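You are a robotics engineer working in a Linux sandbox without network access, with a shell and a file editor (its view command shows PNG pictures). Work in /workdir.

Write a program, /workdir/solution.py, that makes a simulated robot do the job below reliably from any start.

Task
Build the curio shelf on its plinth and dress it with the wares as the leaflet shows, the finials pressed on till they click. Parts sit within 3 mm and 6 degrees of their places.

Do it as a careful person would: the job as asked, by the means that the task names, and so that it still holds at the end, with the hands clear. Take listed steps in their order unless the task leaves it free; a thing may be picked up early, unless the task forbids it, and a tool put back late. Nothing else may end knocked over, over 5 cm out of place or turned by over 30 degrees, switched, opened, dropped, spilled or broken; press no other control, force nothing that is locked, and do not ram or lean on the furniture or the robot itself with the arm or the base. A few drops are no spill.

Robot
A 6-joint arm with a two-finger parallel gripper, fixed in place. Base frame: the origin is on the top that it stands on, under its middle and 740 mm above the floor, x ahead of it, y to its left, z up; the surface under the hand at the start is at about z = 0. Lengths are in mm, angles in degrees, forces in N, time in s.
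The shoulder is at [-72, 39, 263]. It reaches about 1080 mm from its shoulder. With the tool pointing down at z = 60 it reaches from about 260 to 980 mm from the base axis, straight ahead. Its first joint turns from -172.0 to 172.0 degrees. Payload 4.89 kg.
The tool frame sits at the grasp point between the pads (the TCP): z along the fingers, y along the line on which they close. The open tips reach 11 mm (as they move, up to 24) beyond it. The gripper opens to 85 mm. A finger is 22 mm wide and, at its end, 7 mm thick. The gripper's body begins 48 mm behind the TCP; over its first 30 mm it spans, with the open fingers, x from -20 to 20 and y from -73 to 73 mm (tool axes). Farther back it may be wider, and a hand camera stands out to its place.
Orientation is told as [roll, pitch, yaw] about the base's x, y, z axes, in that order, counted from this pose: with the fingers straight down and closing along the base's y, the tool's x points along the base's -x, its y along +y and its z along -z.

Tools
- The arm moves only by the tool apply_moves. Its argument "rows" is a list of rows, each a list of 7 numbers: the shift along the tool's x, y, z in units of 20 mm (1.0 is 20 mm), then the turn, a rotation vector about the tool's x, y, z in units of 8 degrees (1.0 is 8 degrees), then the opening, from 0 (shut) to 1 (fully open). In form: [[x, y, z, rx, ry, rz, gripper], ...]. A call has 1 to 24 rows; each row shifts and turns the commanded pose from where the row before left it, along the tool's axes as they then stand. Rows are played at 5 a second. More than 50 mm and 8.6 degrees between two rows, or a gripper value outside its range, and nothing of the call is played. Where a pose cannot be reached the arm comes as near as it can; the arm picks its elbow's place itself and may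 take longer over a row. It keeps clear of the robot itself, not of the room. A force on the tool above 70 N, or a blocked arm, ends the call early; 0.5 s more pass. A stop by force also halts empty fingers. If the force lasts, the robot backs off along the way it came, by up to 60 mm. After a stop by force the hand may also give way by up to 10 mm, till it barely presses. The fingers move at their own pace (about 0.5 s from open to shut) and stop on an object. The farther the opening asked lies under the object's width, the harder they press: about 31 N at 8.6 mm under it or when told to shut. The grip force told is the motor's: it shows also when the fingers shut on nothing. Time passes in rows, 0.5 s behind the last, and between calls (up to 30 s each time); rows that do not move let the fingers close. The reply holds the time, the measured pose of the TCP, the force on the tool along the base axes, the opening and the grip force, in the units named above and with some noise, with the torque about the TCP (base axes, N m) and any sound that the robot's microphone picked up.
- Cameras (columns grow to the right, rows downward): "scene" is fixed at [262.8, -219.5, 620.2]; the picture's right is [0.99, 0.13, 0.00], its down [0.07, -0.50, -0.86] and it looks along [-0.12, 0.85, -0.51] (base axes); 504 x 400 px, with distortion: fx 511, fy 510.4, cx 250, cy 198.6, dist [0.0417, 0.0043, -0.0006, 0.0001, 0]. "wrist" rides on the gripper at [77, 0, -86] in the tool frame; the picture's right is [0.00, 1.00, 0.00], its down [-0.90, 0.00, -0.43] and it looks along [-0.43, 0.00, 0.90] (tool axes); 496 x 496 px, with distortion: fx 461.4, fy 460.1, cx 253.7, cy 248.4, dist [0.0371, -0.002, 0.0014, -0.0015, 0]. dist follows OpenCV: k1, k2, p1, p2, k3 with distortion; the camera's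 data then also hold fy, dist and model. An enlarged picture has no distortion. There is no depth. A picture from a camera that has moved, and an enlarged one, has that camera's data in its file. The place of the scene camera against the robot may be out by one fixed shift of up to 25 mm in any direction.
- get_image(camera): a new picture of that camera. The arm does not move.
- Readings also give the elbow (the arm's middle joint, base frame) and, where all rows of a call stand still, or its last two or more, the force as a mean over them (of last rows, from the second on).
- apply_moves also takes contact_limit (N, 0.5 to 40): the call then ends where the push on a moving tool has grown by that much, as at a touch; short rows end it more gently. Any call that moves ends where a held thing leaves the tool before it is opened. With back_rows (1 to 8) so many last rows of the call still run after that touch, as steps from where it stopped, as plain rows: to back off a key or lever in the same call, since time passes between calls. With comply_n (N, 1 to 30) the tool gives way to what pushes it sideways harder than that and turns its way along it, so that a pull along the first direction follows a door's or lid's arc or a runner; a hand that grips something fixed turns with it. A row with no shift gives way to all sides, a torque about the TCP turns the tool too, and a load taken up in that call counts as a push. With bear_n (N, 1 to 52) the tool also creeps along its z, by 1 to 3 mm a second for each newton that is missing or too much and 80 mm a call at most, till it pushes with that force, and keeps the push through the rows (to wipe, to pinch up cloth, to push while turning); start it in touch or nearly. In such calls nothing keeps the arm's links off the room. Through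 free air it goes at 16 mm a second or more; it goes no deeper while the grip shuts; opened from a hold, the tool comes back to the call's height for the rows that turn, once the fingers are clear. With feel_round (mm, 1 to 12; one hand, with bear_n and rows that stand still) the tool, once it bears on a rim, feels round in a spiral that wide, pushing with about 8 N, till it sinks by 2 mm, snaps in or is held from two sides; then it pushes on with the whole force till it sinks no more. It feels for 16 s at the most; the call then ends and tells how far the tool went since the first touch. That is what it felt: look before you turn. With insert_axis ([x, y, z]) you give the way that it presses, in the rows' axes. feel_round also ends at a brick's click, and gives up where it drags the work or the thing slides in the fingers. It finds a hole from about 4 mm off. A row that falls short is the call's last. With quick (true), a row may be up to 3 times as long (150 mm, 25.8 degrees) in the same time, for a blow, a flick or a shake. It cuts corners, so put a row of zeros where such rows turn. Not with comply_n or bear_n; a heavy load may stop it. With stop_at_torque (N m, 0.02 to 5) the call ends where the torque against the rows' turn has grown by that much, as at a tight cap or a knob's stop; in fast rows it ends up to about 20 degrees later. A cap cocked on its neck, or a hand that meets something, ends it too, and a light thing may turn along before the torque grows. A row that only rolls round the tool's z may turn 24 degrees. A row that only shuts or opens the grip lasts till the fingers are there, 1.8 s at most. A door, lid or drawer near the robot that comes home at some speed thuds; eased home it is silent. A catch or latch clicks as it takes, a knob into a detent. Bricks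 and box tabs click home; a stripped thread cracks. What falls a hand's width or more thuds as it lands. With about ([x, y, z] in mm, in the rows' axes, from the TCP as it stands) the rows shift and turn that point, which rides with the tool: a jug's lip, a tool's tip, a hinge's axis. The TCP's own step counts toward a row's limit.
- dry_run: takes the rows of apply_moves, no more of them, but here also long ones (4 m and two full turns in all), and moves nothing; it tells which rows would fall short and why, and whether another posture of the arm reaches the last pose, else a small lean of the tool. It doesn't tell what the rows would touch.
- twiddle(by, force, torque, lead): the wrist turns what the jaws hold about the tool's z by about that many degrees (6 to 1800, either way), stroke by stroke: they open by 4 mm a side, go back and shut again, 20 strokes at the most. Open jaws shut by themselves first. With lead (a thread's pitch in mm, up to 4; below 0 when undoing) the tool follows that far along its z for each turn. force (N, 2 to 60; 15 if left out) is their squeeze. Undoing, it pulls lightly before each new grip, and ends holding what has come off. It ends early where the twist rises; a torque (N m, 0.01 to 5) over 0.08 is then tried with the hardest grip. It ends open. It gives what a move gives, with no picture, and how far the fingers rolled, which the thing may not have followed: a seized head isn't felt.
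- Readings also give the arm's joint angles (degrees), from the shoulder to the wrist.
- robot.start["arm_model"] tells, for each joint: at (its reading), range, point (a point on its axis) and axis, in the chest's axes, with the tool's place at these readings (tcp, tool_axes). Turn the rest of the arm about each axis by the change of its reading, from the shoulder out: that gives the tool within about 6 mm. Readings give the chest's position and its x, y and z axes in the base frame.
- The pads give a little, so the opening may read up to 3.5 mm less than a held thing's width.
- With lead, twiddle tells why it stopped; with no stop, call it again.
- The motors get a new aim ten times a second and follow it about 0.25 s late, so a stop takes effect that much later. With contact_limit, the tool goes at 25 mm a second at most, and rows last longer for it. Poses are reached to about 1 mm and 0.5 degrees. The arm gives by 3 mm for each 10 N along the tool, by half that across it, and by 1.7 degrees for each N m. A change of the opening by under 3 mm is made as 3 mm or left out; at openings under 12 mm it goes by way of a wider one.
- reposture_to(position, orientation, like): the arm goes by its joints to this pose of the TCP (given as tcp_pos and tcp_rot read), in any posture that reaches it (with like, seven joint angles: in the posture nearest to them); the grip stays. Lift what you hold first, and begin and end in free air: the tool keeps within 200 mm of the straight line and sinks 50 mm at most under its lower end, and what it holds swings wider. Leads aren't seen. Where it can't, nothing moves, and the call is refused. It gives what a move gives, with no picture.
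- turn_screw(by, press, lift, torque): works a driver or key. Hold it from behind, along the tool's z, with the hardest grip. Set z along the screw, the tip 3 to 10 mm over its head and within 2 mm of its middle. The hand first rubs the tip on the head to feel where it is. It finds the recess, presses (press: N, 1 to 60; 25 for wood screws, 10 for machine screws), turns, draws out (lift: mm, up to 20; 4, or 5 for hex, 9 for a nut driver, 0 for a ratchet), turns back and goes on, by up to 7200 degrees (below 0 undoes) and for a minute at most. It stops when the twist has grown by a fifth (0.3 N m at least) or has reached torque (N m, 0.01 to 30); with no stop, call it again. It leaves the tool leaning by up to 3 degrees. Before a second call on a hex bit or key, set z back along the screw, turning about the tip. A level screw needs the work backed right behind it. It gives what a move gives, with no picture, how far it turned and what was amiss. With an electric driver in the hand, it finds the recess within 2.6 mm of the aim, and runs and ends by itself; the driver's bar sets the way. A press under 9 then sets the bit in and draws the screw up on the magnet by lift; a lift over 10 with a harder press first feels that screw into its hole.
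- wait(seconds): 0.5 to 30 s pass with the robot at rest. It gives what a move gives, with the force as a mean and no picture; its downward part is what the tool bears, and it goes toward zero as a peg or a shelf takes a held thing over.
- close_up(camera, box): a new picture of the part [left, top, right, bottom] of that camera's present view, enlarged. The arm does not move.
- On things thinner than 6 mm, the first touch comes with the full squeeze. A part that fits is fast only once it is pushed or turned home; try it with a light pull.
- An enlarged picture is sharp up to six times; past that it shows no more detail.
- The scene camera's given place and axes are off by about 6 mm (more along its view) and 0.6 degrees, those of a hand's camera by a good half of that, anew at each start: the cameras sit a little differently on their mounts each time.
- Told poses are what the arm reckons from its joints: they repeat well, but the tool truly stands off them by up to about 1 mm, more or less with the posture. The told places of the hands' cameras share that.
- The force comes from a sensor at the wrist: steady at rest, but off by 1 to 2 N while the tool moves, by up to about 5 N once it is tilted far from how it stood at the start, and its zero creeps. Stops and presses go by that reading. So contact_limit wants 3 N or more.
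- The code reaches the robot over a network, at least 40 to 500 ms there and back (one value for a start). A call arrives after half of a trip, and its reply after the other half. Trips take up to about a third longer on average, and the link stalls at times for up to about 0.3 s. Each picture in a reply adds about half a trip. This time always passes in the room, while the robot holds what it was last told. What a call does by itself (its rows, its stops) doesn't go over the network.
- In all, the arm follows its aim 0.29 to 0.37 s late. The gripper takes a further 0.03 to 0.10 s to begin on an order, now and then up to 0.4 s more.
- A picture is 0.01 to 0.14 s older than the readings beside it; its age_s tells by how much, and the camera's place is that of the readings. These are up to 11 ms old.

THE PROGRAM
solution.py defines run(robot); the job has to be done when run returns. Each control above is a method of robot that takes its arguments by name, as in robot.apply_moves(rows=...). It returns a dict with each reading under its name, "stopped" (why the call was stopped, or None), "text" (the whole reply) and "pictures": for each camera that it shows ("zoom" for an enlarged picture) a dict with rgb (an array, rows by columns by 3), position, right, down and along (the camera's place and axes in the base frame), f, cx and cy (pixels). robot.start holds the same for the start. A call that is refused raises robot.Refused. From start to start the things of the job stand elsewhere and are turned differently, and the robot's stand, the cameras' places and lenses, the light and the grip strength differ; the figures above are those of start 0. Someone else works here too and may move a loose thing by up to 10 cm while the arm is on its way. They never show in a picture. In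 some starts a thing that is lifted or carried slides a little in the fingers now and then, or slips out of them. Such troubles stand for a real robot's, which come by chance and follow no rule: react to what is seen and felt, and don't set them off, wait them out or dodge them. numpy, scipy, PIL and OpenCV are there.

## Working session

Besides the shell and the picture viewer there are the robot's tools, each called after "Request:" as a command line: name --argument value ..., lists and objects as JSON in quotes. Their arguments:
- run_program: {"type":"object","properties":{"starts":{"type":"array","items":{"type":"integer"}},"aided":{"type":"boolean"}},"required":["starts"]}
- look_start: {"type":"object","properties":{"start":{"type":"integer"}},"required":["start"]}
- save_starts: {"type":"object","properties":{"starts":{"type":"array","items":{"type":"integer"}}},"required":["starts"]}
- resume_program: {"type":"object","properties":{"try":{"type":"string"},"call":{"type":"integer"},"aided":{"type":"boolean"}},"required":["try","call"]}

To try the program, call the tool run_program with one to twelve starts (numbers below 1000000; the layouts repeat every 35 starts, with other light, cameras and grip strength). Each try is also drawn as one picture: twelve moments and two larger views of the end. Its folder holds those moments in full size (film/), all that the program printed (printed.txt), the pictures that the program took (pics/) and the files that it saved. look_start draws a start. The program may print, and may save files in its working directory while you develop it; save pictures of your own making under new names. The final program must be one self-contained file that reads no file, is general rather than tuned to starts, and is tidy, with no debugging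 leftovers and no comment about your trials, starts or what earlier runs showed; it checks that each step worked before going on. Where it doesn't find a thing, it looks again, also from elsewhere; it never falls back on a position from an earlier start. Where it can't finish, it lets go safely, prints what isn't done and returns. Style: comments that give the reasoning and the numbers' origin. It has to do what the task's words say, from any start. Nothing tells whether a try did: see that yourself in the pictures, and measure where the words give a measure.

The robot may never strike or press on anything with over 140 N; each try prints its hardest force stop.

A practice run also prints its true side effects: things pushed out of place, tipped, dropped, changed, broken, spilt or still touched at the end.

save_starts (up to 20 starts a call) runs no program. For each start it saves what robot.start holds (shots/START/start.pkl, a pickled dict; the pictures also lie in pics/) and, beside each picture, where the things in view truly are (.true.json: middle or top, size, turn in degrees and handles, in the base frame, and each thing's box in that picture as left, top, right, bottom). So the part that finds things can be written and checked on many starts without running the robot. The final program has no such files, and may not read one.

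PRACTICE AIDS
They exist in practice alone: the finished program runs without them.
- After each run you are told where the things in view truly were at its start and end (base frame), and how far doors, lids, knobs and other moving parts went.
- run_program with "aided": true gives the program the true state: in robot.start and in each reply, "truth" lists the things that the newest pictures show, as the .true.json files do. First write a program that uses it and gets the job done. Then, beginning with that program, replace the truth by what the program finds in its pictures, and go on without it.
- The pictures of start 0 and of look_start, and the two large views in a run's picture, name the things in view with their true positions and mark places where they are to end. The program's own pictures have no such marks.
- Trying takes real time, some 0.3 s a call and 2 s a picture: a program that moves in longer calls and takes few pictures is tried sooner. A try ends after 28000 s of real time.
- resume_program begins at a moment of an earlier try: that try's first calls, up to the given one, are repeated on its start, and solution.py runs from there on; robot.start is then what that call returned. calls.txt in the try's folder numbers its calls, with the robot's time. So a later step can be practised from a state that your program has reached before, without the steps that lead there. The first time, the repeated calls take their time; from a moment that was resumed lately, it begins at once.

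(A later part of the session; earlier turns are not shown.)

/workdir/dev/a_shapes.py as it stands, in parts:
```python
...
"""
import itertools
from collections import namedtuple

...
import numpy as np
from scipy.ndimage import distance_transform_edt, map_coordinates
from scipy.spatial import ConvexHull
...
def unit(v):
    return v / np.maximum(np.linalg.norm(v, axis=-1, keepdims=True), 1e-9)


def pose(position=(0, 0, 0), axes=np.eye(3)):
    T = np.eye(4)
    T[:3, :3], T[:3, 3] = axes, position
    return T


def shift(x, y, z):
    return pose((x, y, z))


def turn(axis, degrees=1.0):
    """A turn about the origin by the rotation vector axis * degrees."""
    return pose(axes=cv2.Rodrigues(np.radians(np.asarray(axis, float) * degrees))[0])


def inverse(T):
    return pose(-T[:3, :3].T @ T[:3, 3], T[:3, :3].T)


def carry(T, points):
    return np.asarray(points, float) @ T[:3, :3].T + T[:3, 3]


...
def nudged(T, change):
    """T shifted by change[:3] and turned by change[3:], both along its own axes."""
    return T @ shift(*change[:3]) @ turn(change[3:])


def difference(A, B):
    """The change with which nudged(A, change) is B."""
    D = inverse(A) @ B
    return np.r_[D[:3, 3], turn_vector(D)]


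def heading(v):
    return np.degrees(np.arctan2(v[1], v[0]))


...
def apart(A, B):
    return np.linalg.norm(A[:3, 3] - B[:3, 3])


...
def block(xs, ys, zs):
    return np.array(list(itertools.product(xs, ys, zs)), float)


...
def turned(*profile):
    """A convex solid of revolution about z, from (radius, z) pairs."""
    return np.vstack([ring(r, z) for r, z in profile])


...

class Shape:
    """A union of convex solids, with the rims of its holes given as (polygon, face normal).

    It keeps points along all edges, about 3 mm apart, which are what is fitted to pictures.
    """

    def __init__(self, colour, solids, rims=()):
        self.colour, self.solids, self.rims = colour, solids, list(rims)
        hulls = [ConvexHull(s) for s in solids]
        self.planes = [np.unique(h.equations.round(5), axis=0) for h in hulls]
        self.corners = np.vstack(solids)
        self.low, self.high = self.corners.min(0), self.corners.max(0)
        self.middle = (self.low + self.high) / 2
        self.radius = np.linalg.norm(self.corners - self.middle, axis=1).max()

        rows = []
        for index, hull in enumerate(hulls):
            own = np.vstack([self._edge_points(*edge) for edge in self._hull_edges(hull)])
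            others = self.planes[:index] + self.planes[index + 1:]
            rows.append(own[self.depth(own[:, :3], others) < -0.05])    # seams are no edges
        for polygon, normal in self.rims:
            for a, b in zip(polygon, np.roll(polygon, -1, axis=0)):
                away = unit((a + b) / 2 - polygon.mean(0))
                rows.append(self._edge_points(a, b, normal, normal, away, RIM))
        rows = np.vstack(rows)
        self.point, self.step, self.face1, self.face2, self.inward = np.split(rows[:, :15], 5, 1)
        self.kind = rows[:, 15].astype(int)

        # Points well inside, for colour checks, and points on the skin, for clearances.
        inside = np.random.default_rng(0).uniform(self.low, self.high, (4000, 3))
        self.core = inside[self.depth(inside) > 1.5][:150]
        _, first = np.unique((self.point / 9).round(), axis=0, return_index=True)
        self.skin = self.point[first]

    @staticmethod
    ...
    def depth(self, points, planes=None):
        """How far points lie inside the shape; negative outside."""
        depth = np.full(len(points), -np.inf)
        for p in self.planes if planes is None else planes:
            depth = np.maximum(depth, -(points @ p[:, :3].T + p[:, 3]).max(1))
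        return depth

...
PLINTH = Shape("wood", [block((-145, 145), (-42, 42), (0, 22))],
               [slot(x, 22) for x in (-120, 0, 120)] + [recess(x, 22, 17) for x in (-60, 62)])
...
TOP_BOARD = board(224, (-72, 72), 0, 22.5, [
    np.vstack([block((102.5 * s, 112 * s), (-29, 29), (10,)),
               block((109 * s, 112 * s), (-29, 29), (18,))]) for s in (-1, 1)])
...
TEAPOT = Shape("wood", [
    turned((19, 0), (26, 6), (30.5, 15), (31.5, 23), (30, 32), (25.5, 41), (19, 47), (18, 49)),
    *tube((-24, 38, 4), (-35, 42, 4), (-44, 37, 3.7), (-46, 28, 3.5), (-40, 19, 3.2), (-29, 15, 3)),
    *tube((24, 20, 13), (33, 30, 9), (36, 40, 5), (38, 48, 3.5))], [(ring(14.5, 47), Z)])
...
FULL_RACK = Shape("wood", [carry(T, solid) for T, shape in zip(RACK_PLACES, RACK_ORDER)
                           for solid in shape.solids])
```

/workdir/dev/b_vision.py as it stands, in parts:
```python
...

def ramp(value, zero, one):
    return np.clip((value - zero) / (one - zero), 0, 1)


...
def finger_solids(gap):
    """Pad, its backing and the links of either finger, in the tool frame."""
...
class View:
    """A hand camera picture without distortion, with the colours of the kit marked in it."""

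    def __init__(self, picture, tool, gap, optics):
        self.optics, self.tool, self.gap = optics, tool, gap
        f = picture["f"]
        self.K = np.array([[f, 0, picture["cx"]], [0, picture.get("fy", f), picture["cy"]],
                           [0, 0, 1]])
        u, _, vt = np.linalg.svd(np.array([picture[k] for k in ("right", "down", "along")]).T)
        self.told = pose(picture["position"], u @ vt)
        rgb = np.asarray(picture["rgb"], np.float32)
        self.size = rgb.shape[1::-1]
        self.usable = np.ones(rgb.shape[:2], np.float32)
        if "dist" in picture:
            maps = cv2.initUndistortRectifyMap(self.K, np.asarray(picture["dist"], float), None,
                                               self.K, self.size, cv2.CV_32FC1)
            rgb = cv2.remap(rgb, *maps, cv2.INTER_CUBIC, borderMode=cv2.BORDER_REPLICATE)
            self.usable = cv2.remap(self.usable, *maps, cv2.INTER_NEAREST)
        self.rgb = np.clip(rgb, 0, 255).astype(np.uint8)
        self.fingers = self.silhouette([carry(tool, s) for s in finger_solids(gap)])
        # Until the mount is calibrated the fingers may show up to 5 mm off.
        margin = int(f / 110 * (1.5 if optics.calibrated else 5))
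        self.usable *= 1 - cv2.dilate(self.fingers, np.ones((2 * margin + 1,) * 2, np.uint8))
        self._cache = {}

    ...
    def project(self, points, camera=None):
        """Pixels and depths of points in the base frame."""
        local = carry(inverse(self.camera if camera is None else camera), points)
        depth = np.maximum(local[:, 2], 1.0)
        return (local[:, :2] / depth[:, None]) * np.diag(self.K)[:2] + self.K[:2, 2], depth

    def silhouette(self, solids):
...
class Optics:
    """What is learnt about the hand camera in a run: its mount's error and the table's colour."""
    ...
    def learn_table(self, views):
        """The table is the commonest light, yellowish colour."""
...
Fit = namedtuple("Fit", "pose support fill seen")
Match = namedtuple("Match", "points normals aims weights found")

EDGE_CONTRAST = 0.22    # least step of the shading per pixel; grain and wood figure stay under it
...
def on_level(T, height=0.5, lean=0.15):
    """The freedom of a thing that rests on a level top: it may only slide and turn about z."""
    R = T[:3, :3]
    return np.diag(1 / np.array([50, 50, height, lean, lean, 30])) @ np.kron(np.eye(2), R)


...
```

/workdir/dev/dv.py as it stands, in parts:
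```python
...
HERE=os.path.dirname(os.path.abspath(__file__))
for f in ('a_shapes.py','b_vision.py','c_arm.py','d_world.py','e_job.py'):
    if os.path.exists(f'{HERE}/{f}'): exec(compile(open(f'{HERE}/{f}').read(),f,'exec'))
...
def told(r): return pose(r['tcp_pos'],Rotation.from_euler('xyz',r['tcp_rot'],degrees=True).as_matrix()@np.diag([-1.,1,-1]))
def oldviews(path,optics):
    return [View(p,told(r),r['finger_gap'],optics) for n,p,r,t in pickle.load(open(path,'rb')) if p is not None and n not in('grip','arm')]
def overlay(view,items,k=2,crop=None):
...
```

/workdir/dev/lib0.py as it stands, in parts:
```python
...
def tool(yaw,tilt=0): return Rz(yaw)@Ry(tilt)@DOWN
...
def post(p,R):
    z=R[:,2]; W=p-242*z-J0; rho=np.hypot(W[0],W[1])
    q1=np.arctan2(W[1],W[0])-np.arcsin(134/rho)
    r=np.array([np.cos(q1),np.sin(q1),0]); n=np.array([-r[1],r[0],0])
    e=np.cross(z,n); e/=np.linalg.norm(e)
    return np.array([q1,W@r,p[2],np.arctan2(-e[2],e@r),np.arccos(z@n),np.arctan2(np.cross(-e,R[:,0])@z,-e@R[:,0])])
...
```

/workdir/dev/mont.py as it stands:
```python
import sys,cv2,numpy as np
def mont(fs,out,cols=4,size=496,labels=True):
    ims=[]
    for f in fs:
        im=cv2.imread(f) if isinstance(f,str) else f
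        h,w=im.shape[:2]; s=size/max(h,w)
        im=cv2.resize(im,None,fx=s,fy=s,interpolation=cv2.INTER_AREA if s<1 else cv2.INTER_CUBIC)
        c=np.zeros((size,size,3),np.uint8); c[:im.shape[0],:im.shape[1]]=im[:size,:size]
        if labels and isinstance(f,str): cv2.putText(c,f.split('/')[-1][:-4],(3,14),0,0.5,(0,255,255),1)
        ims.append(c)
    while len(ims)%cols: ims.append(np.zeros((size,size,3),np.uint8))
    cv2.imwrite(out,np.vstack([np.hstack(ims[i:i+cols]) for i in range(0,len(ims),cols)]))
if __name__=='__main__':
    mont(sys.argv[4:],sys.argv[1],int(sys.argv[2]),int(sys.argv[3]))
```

View /workdir/start0/pics/000_scene.png

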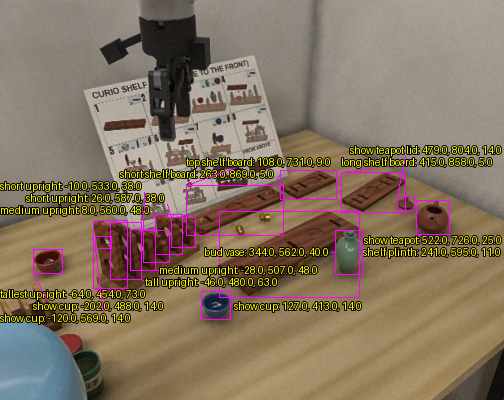

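View /workdir/start0/pics/000_wrist.png

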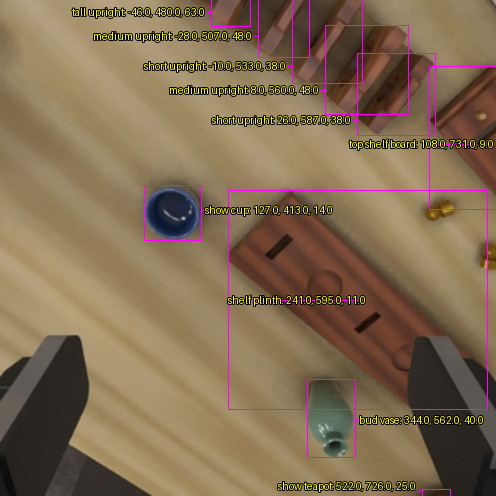

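```bash
cd /workdir; python3 -c "
import pickle
for r in ('005_start20','007_start20'):
    L=pickle.load(open(f'runs/{r}/log.pkl','rb'))
    print(r,[(i,n, None if p is None else round(p['f'])) for i,(n,p,_,t) in enumerate(L)])
"; ls v | head -80; cat dev/m4.py | head -40; cat dev/t2.py
```

```text
005_start20 [(0, 'plinth', 461), (1, 'pl1', 923), (2, 'pl2', 923), (3, 'plinthfront', 683), (4, 'top shelf board', 638), (5, 'short shelf board', 638), (6, 'long shelf board', 638), (7, 'show teapot', 1428), (8, 'show teapot lid', 1428), (9, 'bud vase', 1428), (10, 'rack', 638), (11, 'racktop', 638), (12, 'rackface', 638)]
007_start20 [(0, 'tallest', 923), (1, 'tenon', 2790), (2, 'tenon side', 2758), (3, 'rack', 739), (4, 'racktop', 739), (5, 'vase', 1608), (6, 'cup', 2306), (7, 'lid', 2750), (8, 'pot', 1376), (9, 'pot', 1380), (10, 'pot', 1385), (11, 'pin', 2750), (12, 'grip', 1161), (13, 'fing', 461), (14, 'grip', 1161), (15, 'fing', 461), (16, 'grip', 1161), (17, 'fing', 461), (18, 'grip', 1161), (19, 'fing', 461), (20, 'arm', 534)]
a.png
b.png
leaf.png
m0.png
m1.png
m2.png
from util import *
import json
cols={'plinth':(0,0,160),'cup':(255,0,0),'vase':(0,160,0),'teapot':(200,0,200),'finial':(0,200,255),'table':(0,0,0),'upright':(120,120,255)}
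can=np.full((900,1200,3),255,np.uint8)
def px(a,b): return (int(400+a*400),int(600-b*300))
for a in np.arange(-1,2.01,.5): cv2.line(can,px(a,-2),px(a,3),(220,220,220)); cv2.putText(can,'%.1f'%a,px(a,-.95),0,.5,(0,0,0))
for b in np.arange(-1,2.01,.5): cv2.line(can,px(-2,b),px(3,b),(220,220,220)); cv2.putText(can,'%.1f'%b,px(-1,b),0,.5,(0,0,0))
rng=np.random.default_rng(0)
for s in range(35):
    d=pickle.load(open(f'../shots/{s}/start.pkl','rb')); p=d['pictures']['wrist']
    im=cv2.GaussianBlur(p['rgb'].astype(np.float32),(0,0),1)+8
    A=np.log(im[...,0]/im[...,1]); B=np.log(im[...,1]/im[...,2])
    m=(A>0.03)&(A<0.3)&(B>0.18)&(B<0.7)&(im[...,1]>90)
    if m.sum()<20000: continue
    a0,b0=np.median(A[m]),np.median(B[m]); print(s,'%.2f %.2f %d'%(a0,b0,np.median(im[...,1][m])),end=' | ')
    def put(P,c):
        uv=project(p,P).round().astype(int)
        for u,v in uv:
            if 0<=u<496 and 0<=v<330: cv2.circle(can,px(A[v,u]-a0,B[v,u]-b0),1,c,-1)
    for t in json.load(open(f'../shots/{s}/pics/000_wrist.true.json'))['things']:
        k=[k for k in cols if k in t['name'].replace('board','plinth')]
        if not k: continue
        y=np.radians(t['yaw']); R=np.array([[np.cos(y),-np.sin(y),0],[np.sin(y),np.cos(y),0],[0,0,1]])
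        put(np.array(t['centre'])+(rng.uniform(-1,1,(60,3))*np.array(t['size'])*0.25)@R.T,cols[k[0]])
    ys,xs=np.nonzero(cv2.dilate(m.astype(np.uint8),np.ones((3,3)))); i=rng.integers(0,len(ys),100)
    for v,u in zip(ys[i],xs[i]): cv2.circle(can,px(A[v,u]-a0,B[v,u]-b0),1,(0,0,0),-1)
cv2.imwrite('../v/a.png',can)
from dv import *
for r in ('005_start20','007_start20','008_start19','008_start23','008_start12'):
    op=Optics(); V=oldviews(f'../runs/{r}/log.pkl',op)
    A=np.vstack([np.hstack([v.tool[:3,:3],np.eye(3)]) for v in V]); b=np.concatenate([v.told[:3,3]-v.tool[:3,3] for v in V])
    x=np.linalg.lstsq(A,b,rcond=None)[0]; print(r,x,(A@x-b).std())
    print('   ',np.mean([(inverse(v.tool)@v.told)[:3,:3] for v in V],0).round(4).tolist())
```

```bash
cd /workdir/dev; python3 - <<'E'
import re
s=open('b_vision.py').read()
s=s.replace('''    def __init__(self, picture, tool, gap, optics):
        self.optics, self.tool, self.gap = optics, tool, gap
''','''    def __init__(self, picture, gap, optics):
        self.optics = optics
''')
s=s.replace('''        self.told = pose(picture["position"], u @ vt)
''','''        self.told = pose(picture["position"], u @ vt)
        self.tool = self.told @ inverse(MOUNT)
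''')
s=s.replace("self.silhouette([carry(tool, s) for s","self.silhouette([carry(self.tool, s) for s")
s=s.replace('''def ramp(value''','''# The hand camera in the tool frame; its axes are the picture's right, its down and its view.
MOUNT = pose((76.8, 0, -86.1), np.array([[0, 1, 0], [-0.9028, 0, -0.43], [-0.43, 0, 0.9028]]).T)


def ramp(value''',1)
s=s.replace('Match = namedtuple("Match", "points normals aims weights found")\n','')
open('b_vision.py','w').write(s)
s=open('a_shapes.py').read()
s=s.replace(", map_coordinates","")
open('a_shapes.py','w').write(s)
s=open('dv.py').read()
s=s.replace("View(p,told(r),r['finger_gap'],optics)","View(p,r['finger_gap'],optics)")
open('dv.py','w').write(s)
E
cat > t3.py <<'E'
from dv import *
op=Optics()
L5=pickle.load(open('../runs/005_start20/log.pkl','rb')); L7=pickle.load(open('../runs/007_start20/log.pkl','rb'))
V5=[View(p,r['finger_gap'],op) for n,p,r,t in L5]; V7=[View(p,r['finger_gap'],op) for n,p,r,t in L7[:12]]
op.learn_table(V5)
op.mount_error=pickle.load(open('mount20.pkl','rb')); op.calibrated=True
tr={}
for n,p,r,t in L5+L7:
    for th in t or []: tr[(th['name'],tuple(th['centre']))]=th
def TP(name,i=0):
    th=[t for k,t in tr.items() if k[0]==name][i]
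    return shift(*th['centre'][:2],0)@turn(Z,th['yaw'])
if __name__=='__main__':
    print(op.mount_error)
    for k,t in tr.items(): print(k,t['yaw'],t['size'])
E
python3 t3.py
```

```text
[[ 1.    0.   -0.01 -0.85]
 [-0.    1.    0.   -2.14]
 [ 0.01 -0.    1.    0.54]
 [ 0.    0.    0.    1.  ]]
('shelf plinth', (256.0, 624.0, 11.0)) 36.0 [290.0, 84.0, 22.0]
('medium upright', (-27.0, 510.0, 48.0)) 46.0 [10.0, 58.0, 78.0]
('medium upright', (17.0, 556.0, 48.0)) 46.0 [10.0, 58.0, 78.0]
('tallest upright', (-72.0, 464.0, 73.0)) 46.0 [10.0, 58.0, 128.0]
('short upright', (39.0, 579.0, 38.0)) 46.0 [10.0, 58.0, 58.0]
('tall upright', (-49.0, 487.0, 63.0)) 46.0 [10.0, 58.0, 108.0]
('short upright', (-5.0, 533.0, 38.0)) 46.0 [10.0, 58.0, 58.0]
('long shelf board', (322.0, 845.0, 5.0)) 45.0 [180.0, 58.0, 10.0]
('short shelf board', (247.0, 884.0, 5.0)) 45.0 [130.0, 58.0, 10.0]
('top shelf board', (153.0, 687.0, 9.0)) 41.0 [224.0, 58.0, 18.0]
('show cup', (283.0, 481.0, 14.0)) 171.0 [48.0, 48.0, 28.0]
('show cup', (-101.0, 555.0, 14.0)) 78.0 [48.0, 48.0, 28.0]
('show cup', (225.0, 409.0, 14.0)) -43.0 [48.0, 48.0, 28.0]
('bud vase', (79.0, 473.0, 40.0)) -180.0 [48.0, 46.0, 81.0]
('show teapot', (436.0, 837.0, 25.0)) -138.0 [91.0, 63.0, 50.0]
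('show teapot lid', (372.0, 587.0, 14.0)) 67.0 [34.0, 34.0, 27.0]
```

```bash
cd /workdir/dev; cat > t4.py <<'E'
from t3 import *
ims=[]
def show(shape,T,views,showv,crop=30,others=(),free=None):
    t=time.time(); f=fit(views,shape,T,on_level(T,1.0,.3) if free is None else free,others,5.0); print(f.pose[:3,3],heading(f.pose[:3,0]).round(1),'sup %.2f fill %.2f seen %d'%f[1:],'%.2fs'%(time.time()-t))
    for v in showv: ims.append(overlay(v,[(shape,f.pose),*others],2,crop))
    return f.pose
show(VASE,TP('bud vase'),[V7[5],V5[9]],[V7[5]])
for i in range(3):
    T=TP('show cup',i)
    px=V7[6].project(T[None,:3,3])[0][0]
    if (np.abs(px-248)<200).all(): show(cup('red'),T,[V7[6]],[V7[6]])
show(LID,TP('show teapot lid'),[V7[7],V5[8]],[V7[7]])
show(TEAPOT,TP('show teapot'),V7[8:11]+[V5[7]],V7[8:11])
mont(ims,'../v/a.png',3,600)
E
python3 t4.py
```

```text
[ 79.38 470.35   0.43] 176.7 sup 0.53 fill 0.94 seen 318 0.09s
[224.41 407.68  -0.29] -45.8 sup 0.79 fill 0.00 seen 148 0.05s
[370.95 586.87   0.11] 67.9 sup 0.75 fill 1.00 seen 137 0.06s
[431.09 832.05   0.28] -138.1 sup 0.70 fill 0.99 seen 897 0.13s
```

View /workdir/v/a.png

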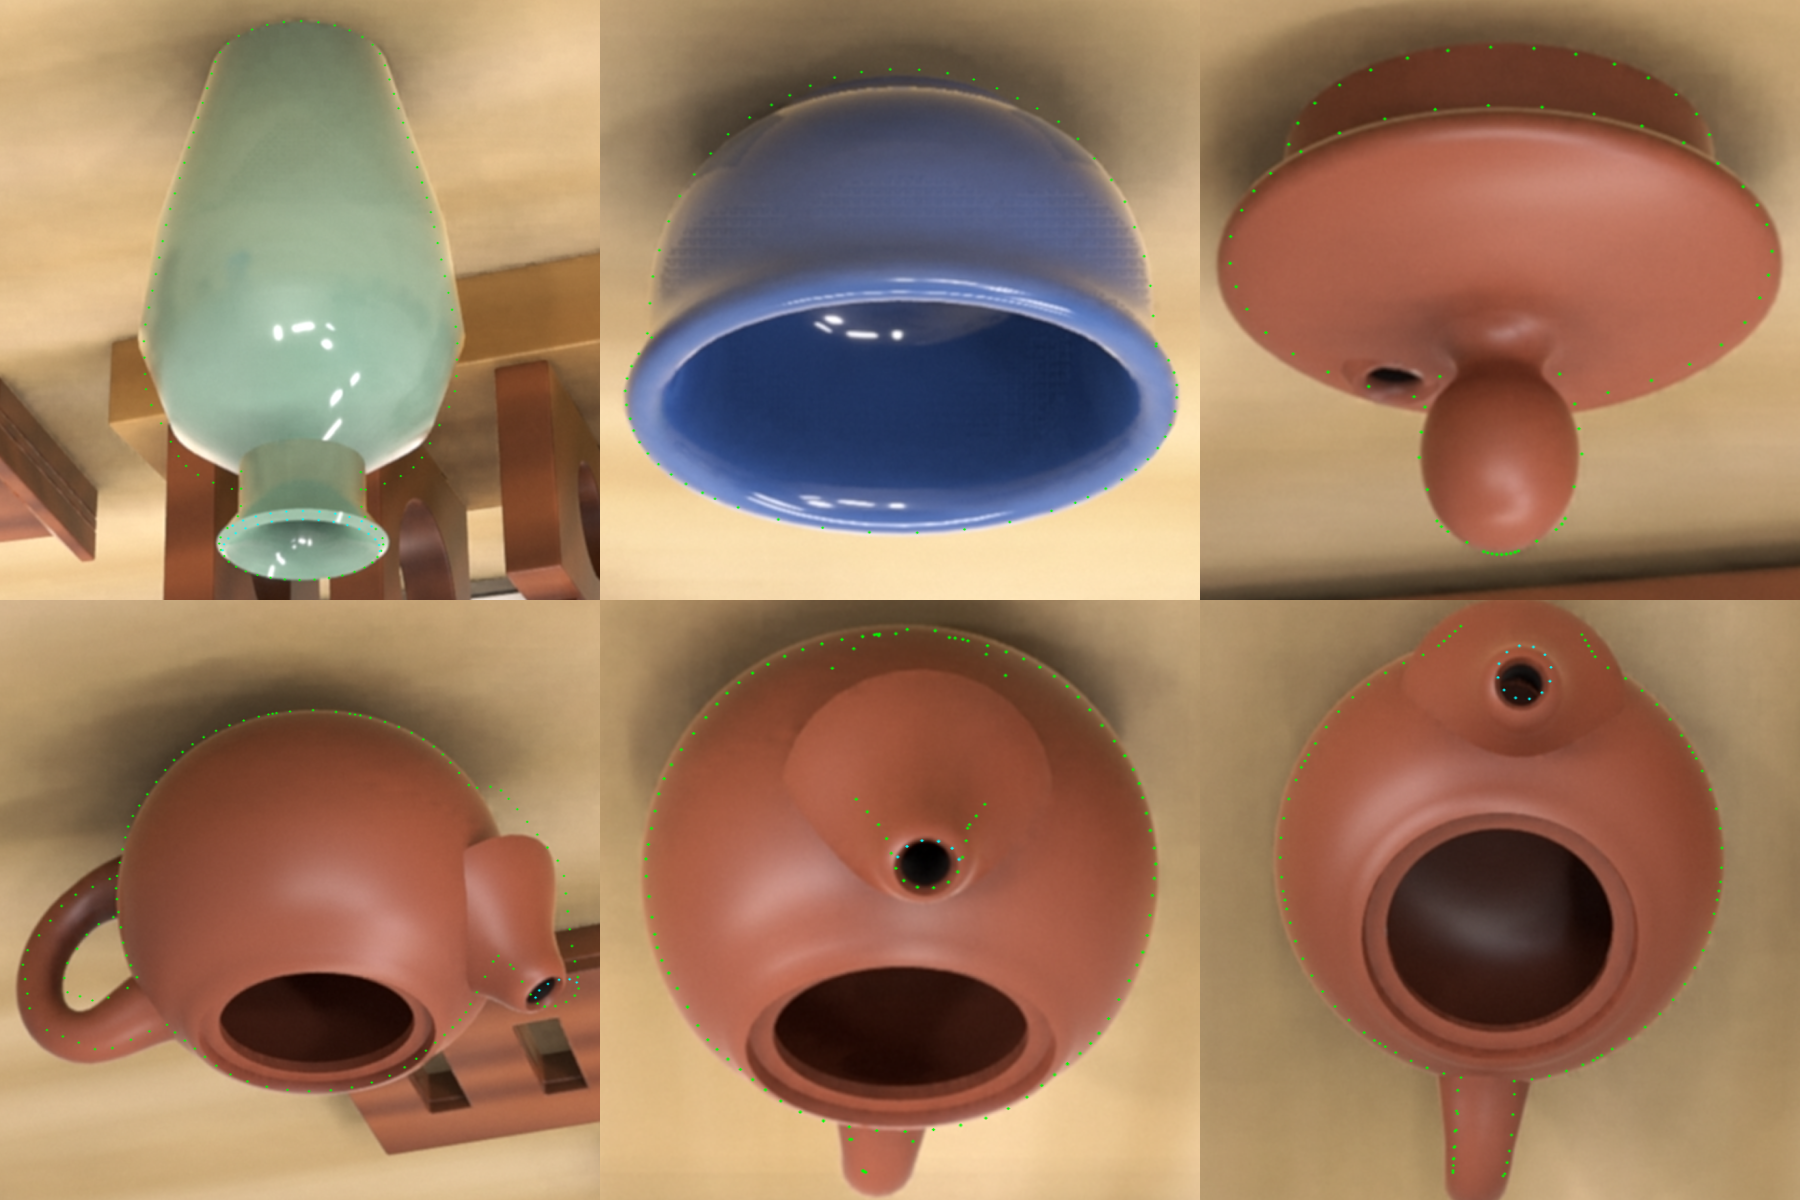

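```bash
cd /workdir/dev; python3 - <<'E'
from dv import *
import lib0
d=pickle.load(open('../shots/0/start.pkl','rb'))
print([k for k in d]); 
for k,v in d['arm_model'].items(): print(k,v)
for s in range(0,35):
    d=pickle.load(open(f'../shots/{s}/start.pkl','rb'))
    T=told(d); u=lib0.post(T[:3,3],T[:3,:3]); q=np.array(d['joint angles'])
    e=np.radians(0)
    rho=u[1]-100*np.cos(u[3]); h=T[2,3]-242*T[2,2]-263+100*np.sin(u[3])
    D=np.hypot(rho,h); q4=np.degrees(np.arccos((D*D-425**2-392**2)/2/425/392)); q2=np.degrees(np.arctan2(rho,h)-np.arccos((D*D+425**2-392**2)/2/425/D))
    print(s,np.array(d['tcp_pos']).round(),q,np.array([np.degrees(u[0]),q2,q4,np.degrees(u[5])])-q[[0,1,3,6]],d['chest position'])
E
```

```text
['stopped', 'text', 't', 'tcp_pos', 'tcp_rot', 'ft_force', 'moment', 'finger_gap', 'grasp_force', 'joint angles', 'elbow', 'chest position', 'chest axes', 'pictures', 'arm_model']
at [73.66, -0.6, 0.0, 110.42, 109.84, 89.99, 73.65]
range [[-170.0, 170.0], [-95.0, 112.0], [0.0, 0.0], [2.0, 164.0], [-66.0, 273.0], [-170.0, 170.0], [-175.0, 175.0]]
point [[60.0, 0.0, 0.0], [-72.4, 38.8, 0.0], [-72.4, 38.8, 0.0], [52.0, -2.3, 425.0], [155.8, 351.6, 292.1], [33.9, 387.3, 292.1], [62.1, 483.3, 192.1]]
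axis [[0.0, 0.0, 1.0], [-0.9596, 0.2814, 0.0], [0.0, 0.0, 0.0], [-0.9596, 0.2814, 0.0], [0.9596, -0.2814, 0.0], [-0.2814, -0.9596, -0.0002], [-0.0001, 0.0002, -1.0]]
slides [False, False, False, False, False, False, False]
tcp [62.0, 483.3, 50.0]
tool_axes [[-1.0, -0.0001, 0.0001], [-0.0001, 1.0, 0.0002], [-0.0001, 0.0002, -1.0]]
0 [ 62. 483. 313.] [ 73.7  -0.6   0.  110.4 109.8  90.   73.6] [-0.04 -0.02  0.02  0.06] [-0.2, 0.0, 263.0]
1 [-340. -698.  432.] [-129.4   50.2    0.    19.    69.2   90.  -129.6] [ 0.02  0.06 -0.06 -0.08] [-0.2, -0.1, 263.0]
2 [ 385. -498.  312.] [-69.9  14.5   0.   93.4 107.9  89.9 -69.9] [-0.01 -0.03 -0.01 -0.01] [0.0, -0.1, 263.1]
3 [450. 227. 264.] [ 13.   -2.2   0.  119.7 117.4  90.   13. ] [-0.05  0.03  0.02 -0.05] [0.0, -0.1, 263.0]
4 [ 298. -352.  315.] [-74.3  -9.1   0.  117.9 108.8  90.  -74.3] [-0.03 -0.06  0.   -0.03] [-0.1, 0.1, 263.0]
5 [509. 232. 318.] [ 12.    2.1   0.  106.9 109.1  90.   11.9] [-0.05  0.04 -0.06 -0.05] [0.0, 0.0, 263.0]
6 [-248. -735.  432.] [-122.4   47.7    0.    23.6   71.3   90.  -122.5] [-0.   -0.01  0.06 -0.  ] [0.1, 0.0, 263.0]
7 [ 448. -413.  343.] [-60.5   9.5   0.   94.8 104.4  90.  -60.6] [ 0.03  0.03 -0.02  0.03] [-0.1, 0.0, 263.0]
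8 [ 86. 435. 257.] [ 68.7  -4.    0.  122.6 118.6  90.   68.7] [-0.01 -0.03  0.02 -0.01] [-0.1, -0.2, 263.0]
9 [ 104. -519.  303.] [-100.     5.1    0.   106.   111.1   90.  -100.1] [-0.04 -0.02  0.07  0.06] [-0.1, -0.1, 262.9]
10 [419. 365. 260.] [ 30.4   6.5   0.  111.3 117.7  90.   30.4] [ 0.   -0.04  0.07  0.  ] [-0.0, -0.1, 262.8]
11 [ 446. -452.  252.] [-62.5  17.5   0.   98.8 116.4  90.1 -62.5] [0.03 0.   0.05 0.03] [-0.0, -0.0, 263.2]
12 [   0. -500.  345.] [-112.3    0.9    0.   104.1  105.    90.  -112.3] [ 0.06 -0.03 -0.02  0.06] [-0.0, -0.0, 263.1]
13 [ 136. -454.  288.] [-97.4  -2.4   0.  116.3 113.8  90.1 -97.4] [ 0.07 -0.07 -0.04 -0.03] [0.1, -0.0, 263.1]
14 [ 254. -583.  285.] [-84.2  18.3   0.   92.5 110.8  90.  -84.3] [-0.01 -0.02  0.02 -0.01] [0.1, 0.1, 263.0]
15 [560. -36. 335.] [-19.6   0.9   0.  105.5 106.4  90.  -19.6] [-0.02  0.03  0.01  0.08] [0.1, 0.1, 262.8]
16 [ 517. -255.  254.] [-44.    8.3   0.  110.3 118.6  90.  -44. ] [-0.02  0.03  0.01 -0.02] [0.2, -0.2, 263.0]
17 [ 480. -296.  332.] [-50.3   2.7   0.  104.1 106.8  90.  -50.3] [ 0.02  0.03 -0.03  0.02] [0.0, 0.2, 263.2]
18 [ 432. -362.  261.] [-59.2   7.3   0.  110.3 117.6  90.  -59.2] [-0.01  0.    0.   -0.01] [0.2, -0.1, 263.0]
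19 [184. 530. 290.] [ 62.5   8.9   0.  103.8 112.7  90.   62.5] [ 0.05 -0.01 -0.03  0.05] [-0.0, -0.1, 263.1]
20 [423. 302. 349.] [ 23.2  -3.7   0.  107.9 104.2  89.9  23.2] [ 0.04 -0.01  0.03 -0.06] [0.2, -0.1, 263.1]
21 [498. 126. 327.] [ -0.9  -5.1   0.  112.5 107.4  90.   -1. ] [-0.08  0.    0.01  0.02] [-0.2, -0.1, 262.9]
22 [ 330. -293.  336.] [-67.1 -14.2   0.  118.5 104.3  90.  -67.2] [ 0.07 -0.02  0.01  0.07] [-0.1, -0.1, 262.9]
23 [ 519. -200.  243.] [-39.1   6.2   0.  114.5 120.7  90.  -39.1] [-0.   -0.04  0.06 -0.  ] [0.1, 0.1, 262.9]
24 [  86. -476.  333.] [-103.2   -2.4    0.   109.   106.6   90.  -103.3] [-0.02  0.05 -0.   -0.02] [0.1, 0.0, 262.9]
25 [413. 227. 259.] [ 14.1  -6.6   0.  124.5 118.   90.   14.1] [-0.    0.04  0.04 -0.  ] [0.1, -0.1, 262.7]
26 [515.  52. 266.] [-10.4  -1.5   0.  118.7 117.2  90.  -10.5] [-0.05  0.02  0.01  0.05] [-0.0, 0.1, 262.9]
27 [ 335. -370.  342.] [-70.3  -5.    0.  110.1 105.1  90.2 -70.4] [ 0.07  0.02  0.05 -0.03] [-0.0, -0.1, 263.0]
28 [267. 543. 262.] [ 55.8  15.2   0.  100.3 115.5  90.   55.6] [-0.02 -0.02  0.03 -0.02] [-0.1, 0.1, 262.9]
29 [ 528. -193.  348.] [-37.8   1.1   0.  103.3 104.5  90.1 -37.8] [0.03 0.01 0.05 0.03] [-0.1, 0.1, 262.9]
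30 [ 596. -210.  342.] [-34.8  10.7   0.   93.5 104.3  90.  -34.9] [-0.06  0.02  0.03 -0.06] [-0.1, -0.1, 263.0]
31 [ 258. -412.  326.] [-81.3  -4.9   0.  112.4 107.5  90.  -81.4] [-0.03 -0.02  0.03  0.07] [0.1, -0.0, 263.0]
32 [ 426. -368.  340.] [-60.1   3.3   0.  102.3 105.5  89.9 -60.3] [-0.03 -0.05 -0.    0.07] [0.0, 0.1, 263.0]
33 [ 508. -156.  278.] [-35.5   0.1   0.  115.3 115.5  90.  -35.6] [-0.03  0.08 -0.03  0.07] [0.0, -0.2, 263.3]
34 [ 102. -551.  290.] [-99.7  10.    0.  102.5 112.5  90.  -99.6] [ 0.04  0.03 -0.04 -0.06] [0.1, 0.0, 263.1]
```

```bash
cd /workdir/dev; cat > c_arm.py <<'E'
# ------------------------------------------------------------------------------------------------
# The arm: reach, clearance, routes and moves
# ------------------------------------------------------------------------------------------------

# Link sizes as robot.start["arm_model"] gives them.
WAIST = np.array([60.0, 0, 263])        # on the first joint's axis, at the shoulder's height
UPPER_ARM, FOREARM, WRIST_LINK, SIDE_STEP, HAND = 425, 392, 100, 134, 242
FULL_STRETCH = 811                      # shoulder to the forearm's end with the elbow bent by 14
POST = np.array([-80, -160])            # an upright post on the robot's stand
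STAND = Shape("dark", [block((-160, 160), (-180, 180), (0, 105))])
FULL_GAP = 85


def hand_pose(position, yaw, lean=0.0):
    """Fingers down, the camera facing along yaw. A lean below 0 tips the fingers that way too."""
    return pose(position) @ turn(Z, yaw) @ turn(Y, lean) @ pose(axes=np.diag([-1.0, 1, -1]))


def raised(T, height):
    return shift(0, 0, height) @ T


def arm_axes(waist, pitch):
    """Unit vectors: outward, to the arm's left, and along the short wrist link."""
    out = np.array([np.cos(waist), np.sin(waist), 0])
    return out, np.array([-out[1], out[0], 0]), out * np.cos(pitch) - Z * np.sin(pitch)


def posture(T):
    """Waist angle, wrist's reach, TCP height, and the wrist's pitch, swing and roll (radians).

    Blending these gives moves that swing round the robot and never wind the last joint past its end.
    """
    x, z = T[:3, 0], T[:3, 2]
    wrist = T[:3, 3] - HAND * z - WAIST
    waist = np.arctan2(wrist[1], wrist[0]) - np.arcsin(min(1, SIDE_STEP / np.hypot(*wrist[:2])))
    out, left, _ = arm_axes(waist, 0)
    link = unit(np.cross(z, left))
    return np.array([waist, wrist @ out, T[2, 3], np.arctan2(-link[2], link @ out),
                     np.arccos(z @ left), np.arctan2(np.cross(x, link) @ z, -link @ x)])


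def from_posture(u):
    """The pose for a posture, drawn in as far as the arm's length demands."""
    waist, reach, height, pitch, swing, roll = u
    out, left, link = arm_axes(waist, pitch)
    z = left * np.cos(swing) + np.cross(left, link) * np.sin(swing)
    x = -link * np.cos(roll) - np.cross(z, link) * np.sin(roll)
    rise = height - HAND * z[2] - WRIST_LINK * link[2] - WAIST[2]
    reach = min(reach, np.sqrt(max(FULL_STRETCH ** 2 - rise ** 2, 0)) + WRIST_LINK * link @ out)
    position = WAIST + reach * out + SIDE_STEP * left + HAND * z
    return pose((*position[:2], height), np.column_stack([x, np.cross(z, x), z]))


def arm_spheres(T):
    """Rows of centre and radius that cover the arm up to the gripper; None if T is out of reach."""
    waist, reach, _, pitch, swing, roll = posture(T)
    out, left, link = arm_axes(waist, pitch)
    wrist = T[:3, 3] - HAND * T[:3, 2]
    end = wrist - WRIST_LINK * link - SIDE_STEP * left
    stretch = np.linalg.norm(end - WAIST)
    if not (250 < stretch < FULL_STRETCH + 1 and (end - WAIST) @ out > 100
            and abs(roll) < np.radians(172) and np.sin(swing) > 0.3):
        return None
    lift = np.arctan2(end[2] - WAIST[2], (end - WAIST) @ out) + np.arccos(
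        (stretch ** 2 + UPPER_ARM ** 2 - FOREARM ** 2) / (2 * stretch * UPPER_ARM))
    elbow = WAIST + UPPER_ARM * (out * np.cos(lift) + Z * np.sin(lift))
    forearm = np.linspace(elbow, end, 12) + 7 * left
    # The arm itself refuses to bring its forearm within 72 mm of the post, or its elbow within 108.
    if min(np.hypot(*(forearm[:, :2] - POST).T).min() - 76,
           np.hypot(*((elbow + 138 * left)[:2] - POST)) - 112) < 0:
        return None
    corner = end + SIDE_STEP * left
    links = [(np.linspace(WAIST, elbow, 8)[3:] + 138 * left, 65), (forearm, 52),
             (np.linspace(end - 20 * left, corner, 5), 50),
             (np.linspace(corner - 25 * link, wrist, 4), 50),
             (np.linspace(wrist - 25 * T[:3, 2], wrist + 110 * T[:3, 2], 5), 47)]
    return np.vstack([np.column_stack([centres, np.full(len(centres), radius)])
                      for centres, radius in links])


@functools.cache
def hand_skin(gap):
    """Points all over the gripper, in the tool frame; closest together on the fingertips."""
    rest = [block((-20, 20), (-38, 38), (-48, -80)), turned((38, -76), (38, -140)),
            block((60, 102), (-17, 17), (-77, -128)),       # the camera,
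            block((30, 70), (-17, 17), (-100, -135)),       # its bracket
            block((-57, -35), (-17, 17), (-82, -135))]      # and the gripper's plug
    solids = finger_solids(gap) + rest
    return np.vstack([surface_points(s, 4 if s[:, 2].max() > 0 else 9) for s in solids])


def clearance(points, things):
    """The least distance of points (or spheres, with a radius added) to (shape, pose) pairs."""
    radii = points[:, 3] if points.shape[1] > 3 else np.zeros(len(points))
    least = 40.0
    for shape, T in things:
        local = carry(inverse(T), points[:, :3])
        near = np.maximum(shape.low - local, local - shape.high).max(1) < radii + least
        if near.any():
            least = min(least, (-shape.depth(local[near]) - radii[near]).min())
    return least


def hand_clearance(poses, gap, things, load=np.zeros((0, 3))):
    """The least room for arm, hand and a load's points at these poses; -inf if out of reach."""
    spheres = [arm_spheres(T) for T in poses]
    if any(s is None for s in spheres):
        return -np.inf
    skin = np.vstack([hand_skin(round(gap)), load])
    # The arm's outline is known less well than the hand's, so it keeps 8 mm more.
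    return min(clearance(np.vstack(spheres) + (0, 0, 0, 8), things),
               clearance(np.vstack([carry(T, skin) for T in poses]), things))


def line(A, B, step, turn_step=7.0):
    """Poses from A (left out) straight to B, at most step mm and turn_step degrees apart."""
    change = difference(A, B)
    count = int(max(np.linalg.norm(change[:3]) / step, np.linalg.norm(change[3:]) / turn_step)) + 1
    return [nudged(A, change * (i + 1) / count) for i in range(count)]


def sweep(A, B, step):
    """Like line, but blending the postures."""
    a, b = posture(A), posture(B)
    count = 1
    while True:
        poses = [from_posture(u) for u in np.linspace(a, b, count + 1)]
        changes = np.array([difference(P, Q) for P, Q in zip(poses, poses[1:])])
        excess = max(np.linalg.norm(changes[:, :3], axis=1).max() / step,
                     np.linalg.norm(changes[:, 3:], axis=1).max() / 8.2)
        if excess <= 1:
            return poses[1:]
        count = int(count * excess) + 1


def route(start, goal, gap, things, load, step):
    """Poses up, across and down to goal, as low as leaves 18 mm of room; None if there is no way."""
    for height in min(start[2, 3], goal[2, 3]) + np.arange(0, 450, 25):
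        A, B = (from_posture(posture(raised(T, max(0, height - T[2, 3])))) for T in (start, goal))
        if hand_clearance(sweep(A, B, 14), gap, things, load) > 18:
            # The arm lags by a third of a second: a still row at each corner stops it cutting them.
            legs = line(start, A, step), sweep(A, B, step), line(B, goal, step)
            return [T for leg in legs for T in leg + leg[-1:]]
    return None


class Arm:
    """Moves the hand and takes pictures. aim is the commanded pose, tool the measured one."""

    def __init__(self, robot):
        self.robot, self.optics = robot, Optics()
        self.opening, self.offset = FULL_GAP, np.zeros(3)
        self.note(robot.start)
        # The TCP readings and the hand camera's told place differ by a small fixed shift.
        self.offset = self.look().tool[:3, 3] - self.tool[:3, 3]
        self.note(robot.start)
        self.aim = self.tool

    def note(self, reply):
        roll, pitch, yaw = reply["tcp_rot"]
        self.tool = (pose(reply["tcp_pos"] + self.offset) @ turn(Z, yaw) @ turn(Y, pitch)
                     @ turn(X, roll) @ hand_pose((0, 0, 0), 0))
        self.gap, self.force = reply["finger_gap"], np.array(reply["ft_force"])
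        self.text = reply["text"]

    def play(self, poses, **options):
        """Goes through the poses, a row each. Returns why it stopped short, or None."""
        for first in range(0, len(poses), 24):
            chunk = poses[first:first + 24]
            changes = [difference(A, B) for A, B in zip([self.aim] + chunk, chunk)]
            rows = [[*map(float, c / (20, 20, 20, 8, 8, 8)), float(self.opening / FULL_GAP)]
                    for c in changes]
            reply = self.robot.apply_moves(rows=rows, **options)
            self.note(reply)
            stop = reply["stopped"] or ("out of reach" if "out of reach" in self.text else None)
            self.aim = self.tool if stop else chunk[-1]
            if stop:
                return stop
        return None

    def move(self, goal, step=20, **options):
        return self.play(line(self.aim, goal, step) + [goal], **options)

    def set_fingers(self, opening):
        self.opening = float(np.clip(opening, 0, FULL_GAP))
        return self.play([self.aim] * 3)

    def look(self, shape=None, T=None):
        """A hand camera picture; enlarged round a shape at pose T, if that is small in it."""
        reply = None
        if shape is not None:
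            local = carry(inverse(self.tool @ MOUNT) @ T, shape.corners)
            pixels = local[:, :2] / np.maximum(local[:, 2:], 20) * FOCAL + PICTURE / 2
            low, high = np.clip([pixels.min(0), pixels.max(0)], 0, PICTURE)
            # Keep 15 mm of the surroundings in the picture; past 4 times there is no more to gain.
            half = max((high - low).max() / 2 + 15 * FOCAL / max(local[:, 2].mean(), 20), PICTURE / 8)
            if half < 0.42 * PICTURE:
                x, y = np.clip((low + high) / 2, half, PICTURE - half)
                box = [int(v) for v in (x - half, y - half, x + half, y + half)]
                reply = self.robot.close_up(camera="wrist", box=box)["pictures"]["zoom"]
        if reply is None:
            reply = self.robot.get_image(camera="wrist")["pictures"]["wrist"]
        return View(reply, self.gap, self.optics)


def look_pose(point, yaw, distance, lean=0.0):
    """The hand's pose that has point in the middle of the picture, at that distance."""
    T = hand_pose((0, 0, 0), yaw, lean)
    return pose(point - carry(T @ MOUNT, distance * Z)) @ T


E
python3 - <<'E'
s=open('a_shapes.py').read()
s=s.replace("import itertools\n","import functools\nimport itertools\n")
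s=s.replace('''class Shape:
''','''def surface_points(solid, spacing):
    """Points all over a convex solid's faces, about spacing mm apart."""
    points = [solid]
    for a, b, c in solid[ConvexHull(solid).simplices]:
        count = int(max(map(np.linalg.norm, (b - a, c - a, c - b))) * 1.5 / spacing) + 2
        s, t = np.mgrid[0:1:count * 1j, 0:1:count * 1j].reshape(2, -1, 1)
        points.append((a + s * (b - a) + t * (c - a))[(s + t)[:, 0] < 1.001])
    points = np.vstack(points)
    return points[np.unique((points / spacing).round(), axis=0, return_index=True)[1]]


class Shape:
''')
s=s.replace('''        _, first = np.unique((self.point / 9).round(), axis=0, return_index=True)
        self.skin = self.point[first]
''','''
    @functools.cached_property
    def skin(self):
        return np.vstack([surface_points(solid, 8) for solid in self.solids])
''')
s=s.replace("# Points well inside, for colour checks, and points on the skin, for clearances.","# Points well inside, for colour checks.")
open('a_shapes.py','w').write(s)
s=open('b_vision.py').read()
s=s.replace('''.T)


def ramp''','''.T)
PICTURE, FOCAL = 496, 461       # its size and focal length in pixels


def ramp''')
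open('b_vision.py','w').write(s)
E
cat > t5.py <<'E'
from dv import *
import lib0
for s in (0,1,6,12,22):
    d=pickle.load(open(f'../shots/{s}/start.pkl','rb')); T=told(d)
    print(posture(T)-lib0.post(T[:3,3],T[:3,:3]), np.abs(from_posture(posture(T))-T).max().round(3), arm_spheres(T) is None, d['elbow'])
    if arm_spheres(T) is not None: print(arm_spheres(T)[4])
T=hand_pose((500,200,100),70,-30); print(np.abs(from_posture(posture(T))-T).max())
t=time.time(); print(len(hand_skin(60)),len(TEAPOT.skin),len(TOP_BOARD.skin),time.time()-t)
things=[(PLINTH,shift(500,0,0)),(FULL_RACK,shift(500,200,0)),(TEAPOT,shift(600,-100,0)),(STAND,np.eye(4))]
t=time.time(); r=route(hand_pose((500,400,60),0),hand_pose((500,-200,60),90),60,things,np.zeros((0,3)),30); print(len(r),max(T[2,3] for T in r),time.time()-t)
E
python3 t5.py
```

```text
[0. 0. 0. 0. 0. 0.] 0.0 False [52.0, -2.0, 688.1]
[-73.72  34.43 687.98  65.  ]
[0. 0. 0. 0. 0. 0.] 0.0 False [-142.0, -257.0, 535.2]
[ -40.67 -340.18  534.68   65.  ]
[0. 0. 0. 0. 0. 0.] 0.0 False [-103.1, -268.8, 548.8]
[   8.1  -339.31  549.08   65.  ]
[0. 0. 0. 0. 0. 0.] 0.0 False [64.0, -9.0, 688.0]
[185.29 -58.2  687.95  65.  ]
[0. 0. 0. 0. 0. 0.] 0.0 False [25.9, 99.0, 675.1]
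[146.32 149.98 674.98  65.  ]
5.551115123125783e-17
1776 306 594 0.05371499061584473
33 135.0 0.2412116527557373
```

```bash
cd /workdir; sed -i 's/np.hypot(\*((elbow + 138 \* left)\[:2\] - POST)) - 112) < 0/np.hypot(*(forearm[0, :2] - POST)) - 110) < 0/' dev/c_arm.py; df -h . | tail -1; ls runs/007_start20/pics | head -12; head -12 runs/007_start20/calls.txt | cut -c1-200; cat runs/007_start20/pics/003*.json | cut -c1-600; du -sh runs/*; python3 - <<'E'
import pickle
L=pickle.load(open('runs/007_start20/log.pkl','rb'))
for n,p,r,t in L[12:20:2]: print(r['finger_gap'],r['grasp_force'])
print(L[12][2]['text']); print(L[3][1].keys())
E
grep -n "g=" dev/e2.py
```

```text
/dev/vda        252G  1.6G   80G   2% /
000_scene.json
000_scene.png
000_wrist.json
000_wrist.png
002_zoom.json
002_zoom.png
003_zoom.json
003_zoom.png
006_zoom.json
006_zoom.png
008_zoom.json
008_zoom.png
1 3.7 s apply_moves
2 3.8 s close_up
3 3.9 s close_up
4 7.0 s apply_moves
5 7.1 s close_up
6 8.4 s apply_moves
7 8.5 s close_up
8 10.8 s apply_moves
9 10.9 s close_up
10 14.1 s apply_moves
11 14.1 s close_up
12 15.9 s apply_moves
{"position": [-254.2, 276.6, 231.4], "right": [-0.7163, 0.6978, -0.0017], "down": [0.3456, 0.3568, 0.8679], "along": [0.6063, 0.6211, -0.4967], "f": 2790.4, "cx": 246.0, "cy": -167.1, "age_s": 0.049}
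5.3M	runs/003_start1
8.5M	runs/004_start20
18M	runs/005_start20
4.3M	runs/006_start20
25M	runs/007_start20
17M	runs/008_start1
17M	runs/008_start12
17M	runs/008_start19
17M	runs/008_start23
85.0 0.1
85.0 0.0
42.3 0.0
0.0 16.8
t: 33.4
tcp_pos: [215.2, 500.2, 150.3]
tcp_rot: [0.3, 0.1, 5.0]
ft_force: [0.1, 0.2, -0.1]
mean force: [0.19, 0.32, -0.07]
moment: [-0.03, 0.03, 0.01]
finger_gap: 85.0
grasp_force: 0.1
joint angles: [57.8, 17.4, 0.0, 117.4, 135.0, 89.7, 52.8]
elbow: [122.0, 111.2, 669.0]
joints allow a turn about the tool's z of: [120.0, -220.0]
chest position: [0.2, -0.1, 263.1]
chest axes: [[1.0, 0.0, 0.0], [0.0, 1.0, 0.0], [0.0, 0.0, 1.0]]
dict_keys(['position', 'right', 'down', 'along', 'f', 'cx', 'cy', 'age_s', 'rgb'])
20:        a.travel([215,500,150],tool(yaw)); a.go(g=gr); a.go(); a.scene('grip',a.p+[0,0,70],2.2); a.shot('fing')
23:    rng=np.random.default_rng(0); p0=a.p.copy()
```

```bash
cd /workdir/dev; cat > wrap.py <<'E'


# ---- DEV WRAPPER ----
import pickle, time, traceback
np.set_printoptions(precision=2,suppress=True,linewidth=200)
class Logged:
    def __init__(s,robot): s.robot=robot; s.start=robot.start; s.Refused=robot.Refused; s.log=[('start',{},s.strip(robot.start))]
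    @staticmethod
    def strip(r):
        r=dict(r); r['pictures']={k:{a:b for a,b in p.items() if a!='rgb'} for k,p in r.get('pictures',{}).items()}; return r
    def __getattr__(s,name):
        def call(**kw):
            r=getattr(s.robot,name)(**kw); s.log.append((name,kw,s.strip(r))); return r
        return call
_run=run
def run(robot):
    global LOG
    LOG=Logged(robot); t0=time.time()
    try: _run(LOG)
    except Exception: print(traceback.format_exc()[-1500:])
    finally:
        pickle.dump(LOG.log,open('log.pkl','wb')); open('trace.txt','w').write('\n'.join(TRACE))
        print('calls',len(LOG.log),'real %.0f cpu %.0f'%(time.time()-t0,time.process_time()))
TRACE=[]
def dbg(*a):
    TRACE.append('[%d] '%(len(LOG.log)-1)+' '.join('%.2f'%x if isinstance(x,float) else str(x) for x in a))
E
cat > build.sh <<'E'
#!/bin/bash
# build.sh file... : dev build with the logging wrapper
cd /workdir/dev; cat a_shapes.py b_vision.py c_arm.py "$@" wrap.py > ../solution.py; python3 -m py_compile ../solution.py
E
chmod +x build.sh
cat >> dv.py <<'E'
def load(run):
    """log entries with rgb put back"""
    import glob
    d=glob.glob(f'/workdir/runs/{run}')[-1]; L=pickle.load(open(d+'/log.pkl','rb'))
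    for i,(n,kw,r) in enumerate(L):
        for k,p in r['pictures'].items():
            im=cv2.imread(f'{d}/pics/{i:03d}_{k}.png')
            if im is not None: p['rgb']=im[...,::-1].copy()
    return L
def views_of(L,optics):
    V={}; gap=85
    for i,(n,kw,r) in enumerate(L):
        gap=r.get('finger_gap',gap)
        if i:
            for p in r['pictures'].values(): V[i]=View(p,gap,optics)
    return V
def truths(L):
    tr={}
    for n,kw,r in L:
        for th in r.get('truth') or []: tr[(th['name'],tuple(th['centre']))]=th
    return list(tr.values())
def dbg(*a): print(*['%.2f'%x if isinstance(x,float) else x for x in a])
E
cat > x1.py <<'E'
def run(robot):
    arm=Arm(robot)
    u=posture(arm.aim); u[0]=max(u[0],np.radians(-100)); arm.play(sweep(arm.aim,from_posture(u),45))
    c=robot.start['pictures']['scene']; hit=c['position']-c['along']*c['position'][2]/c['along'][2]
    th=heading(hit-WAIST)
    az=[max(th+d,-92) for d in (-50,-25,0,25,50)]
    if heading(arm.aim[:3,3]-WAIST)>th: az=az[::-1]
    for rad,tilt,zz in ((500,0,430),(430,22,440)):
        for t in az:
            T=hand_pose((60+rad*np.cos(np.radians(t)),rad*np.sin(np.radians(t)),zz),t,tilt)
            if arm_spheres(T) is None: print('no',t,rad); continue
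            s=arm.play(sweep(arm.aim,T,45)+[T]); 
            if s: print(s,t)
            arm.look()
        az=az[::-1]
E
./build.sh x1.py
```

```text
(no output)
```

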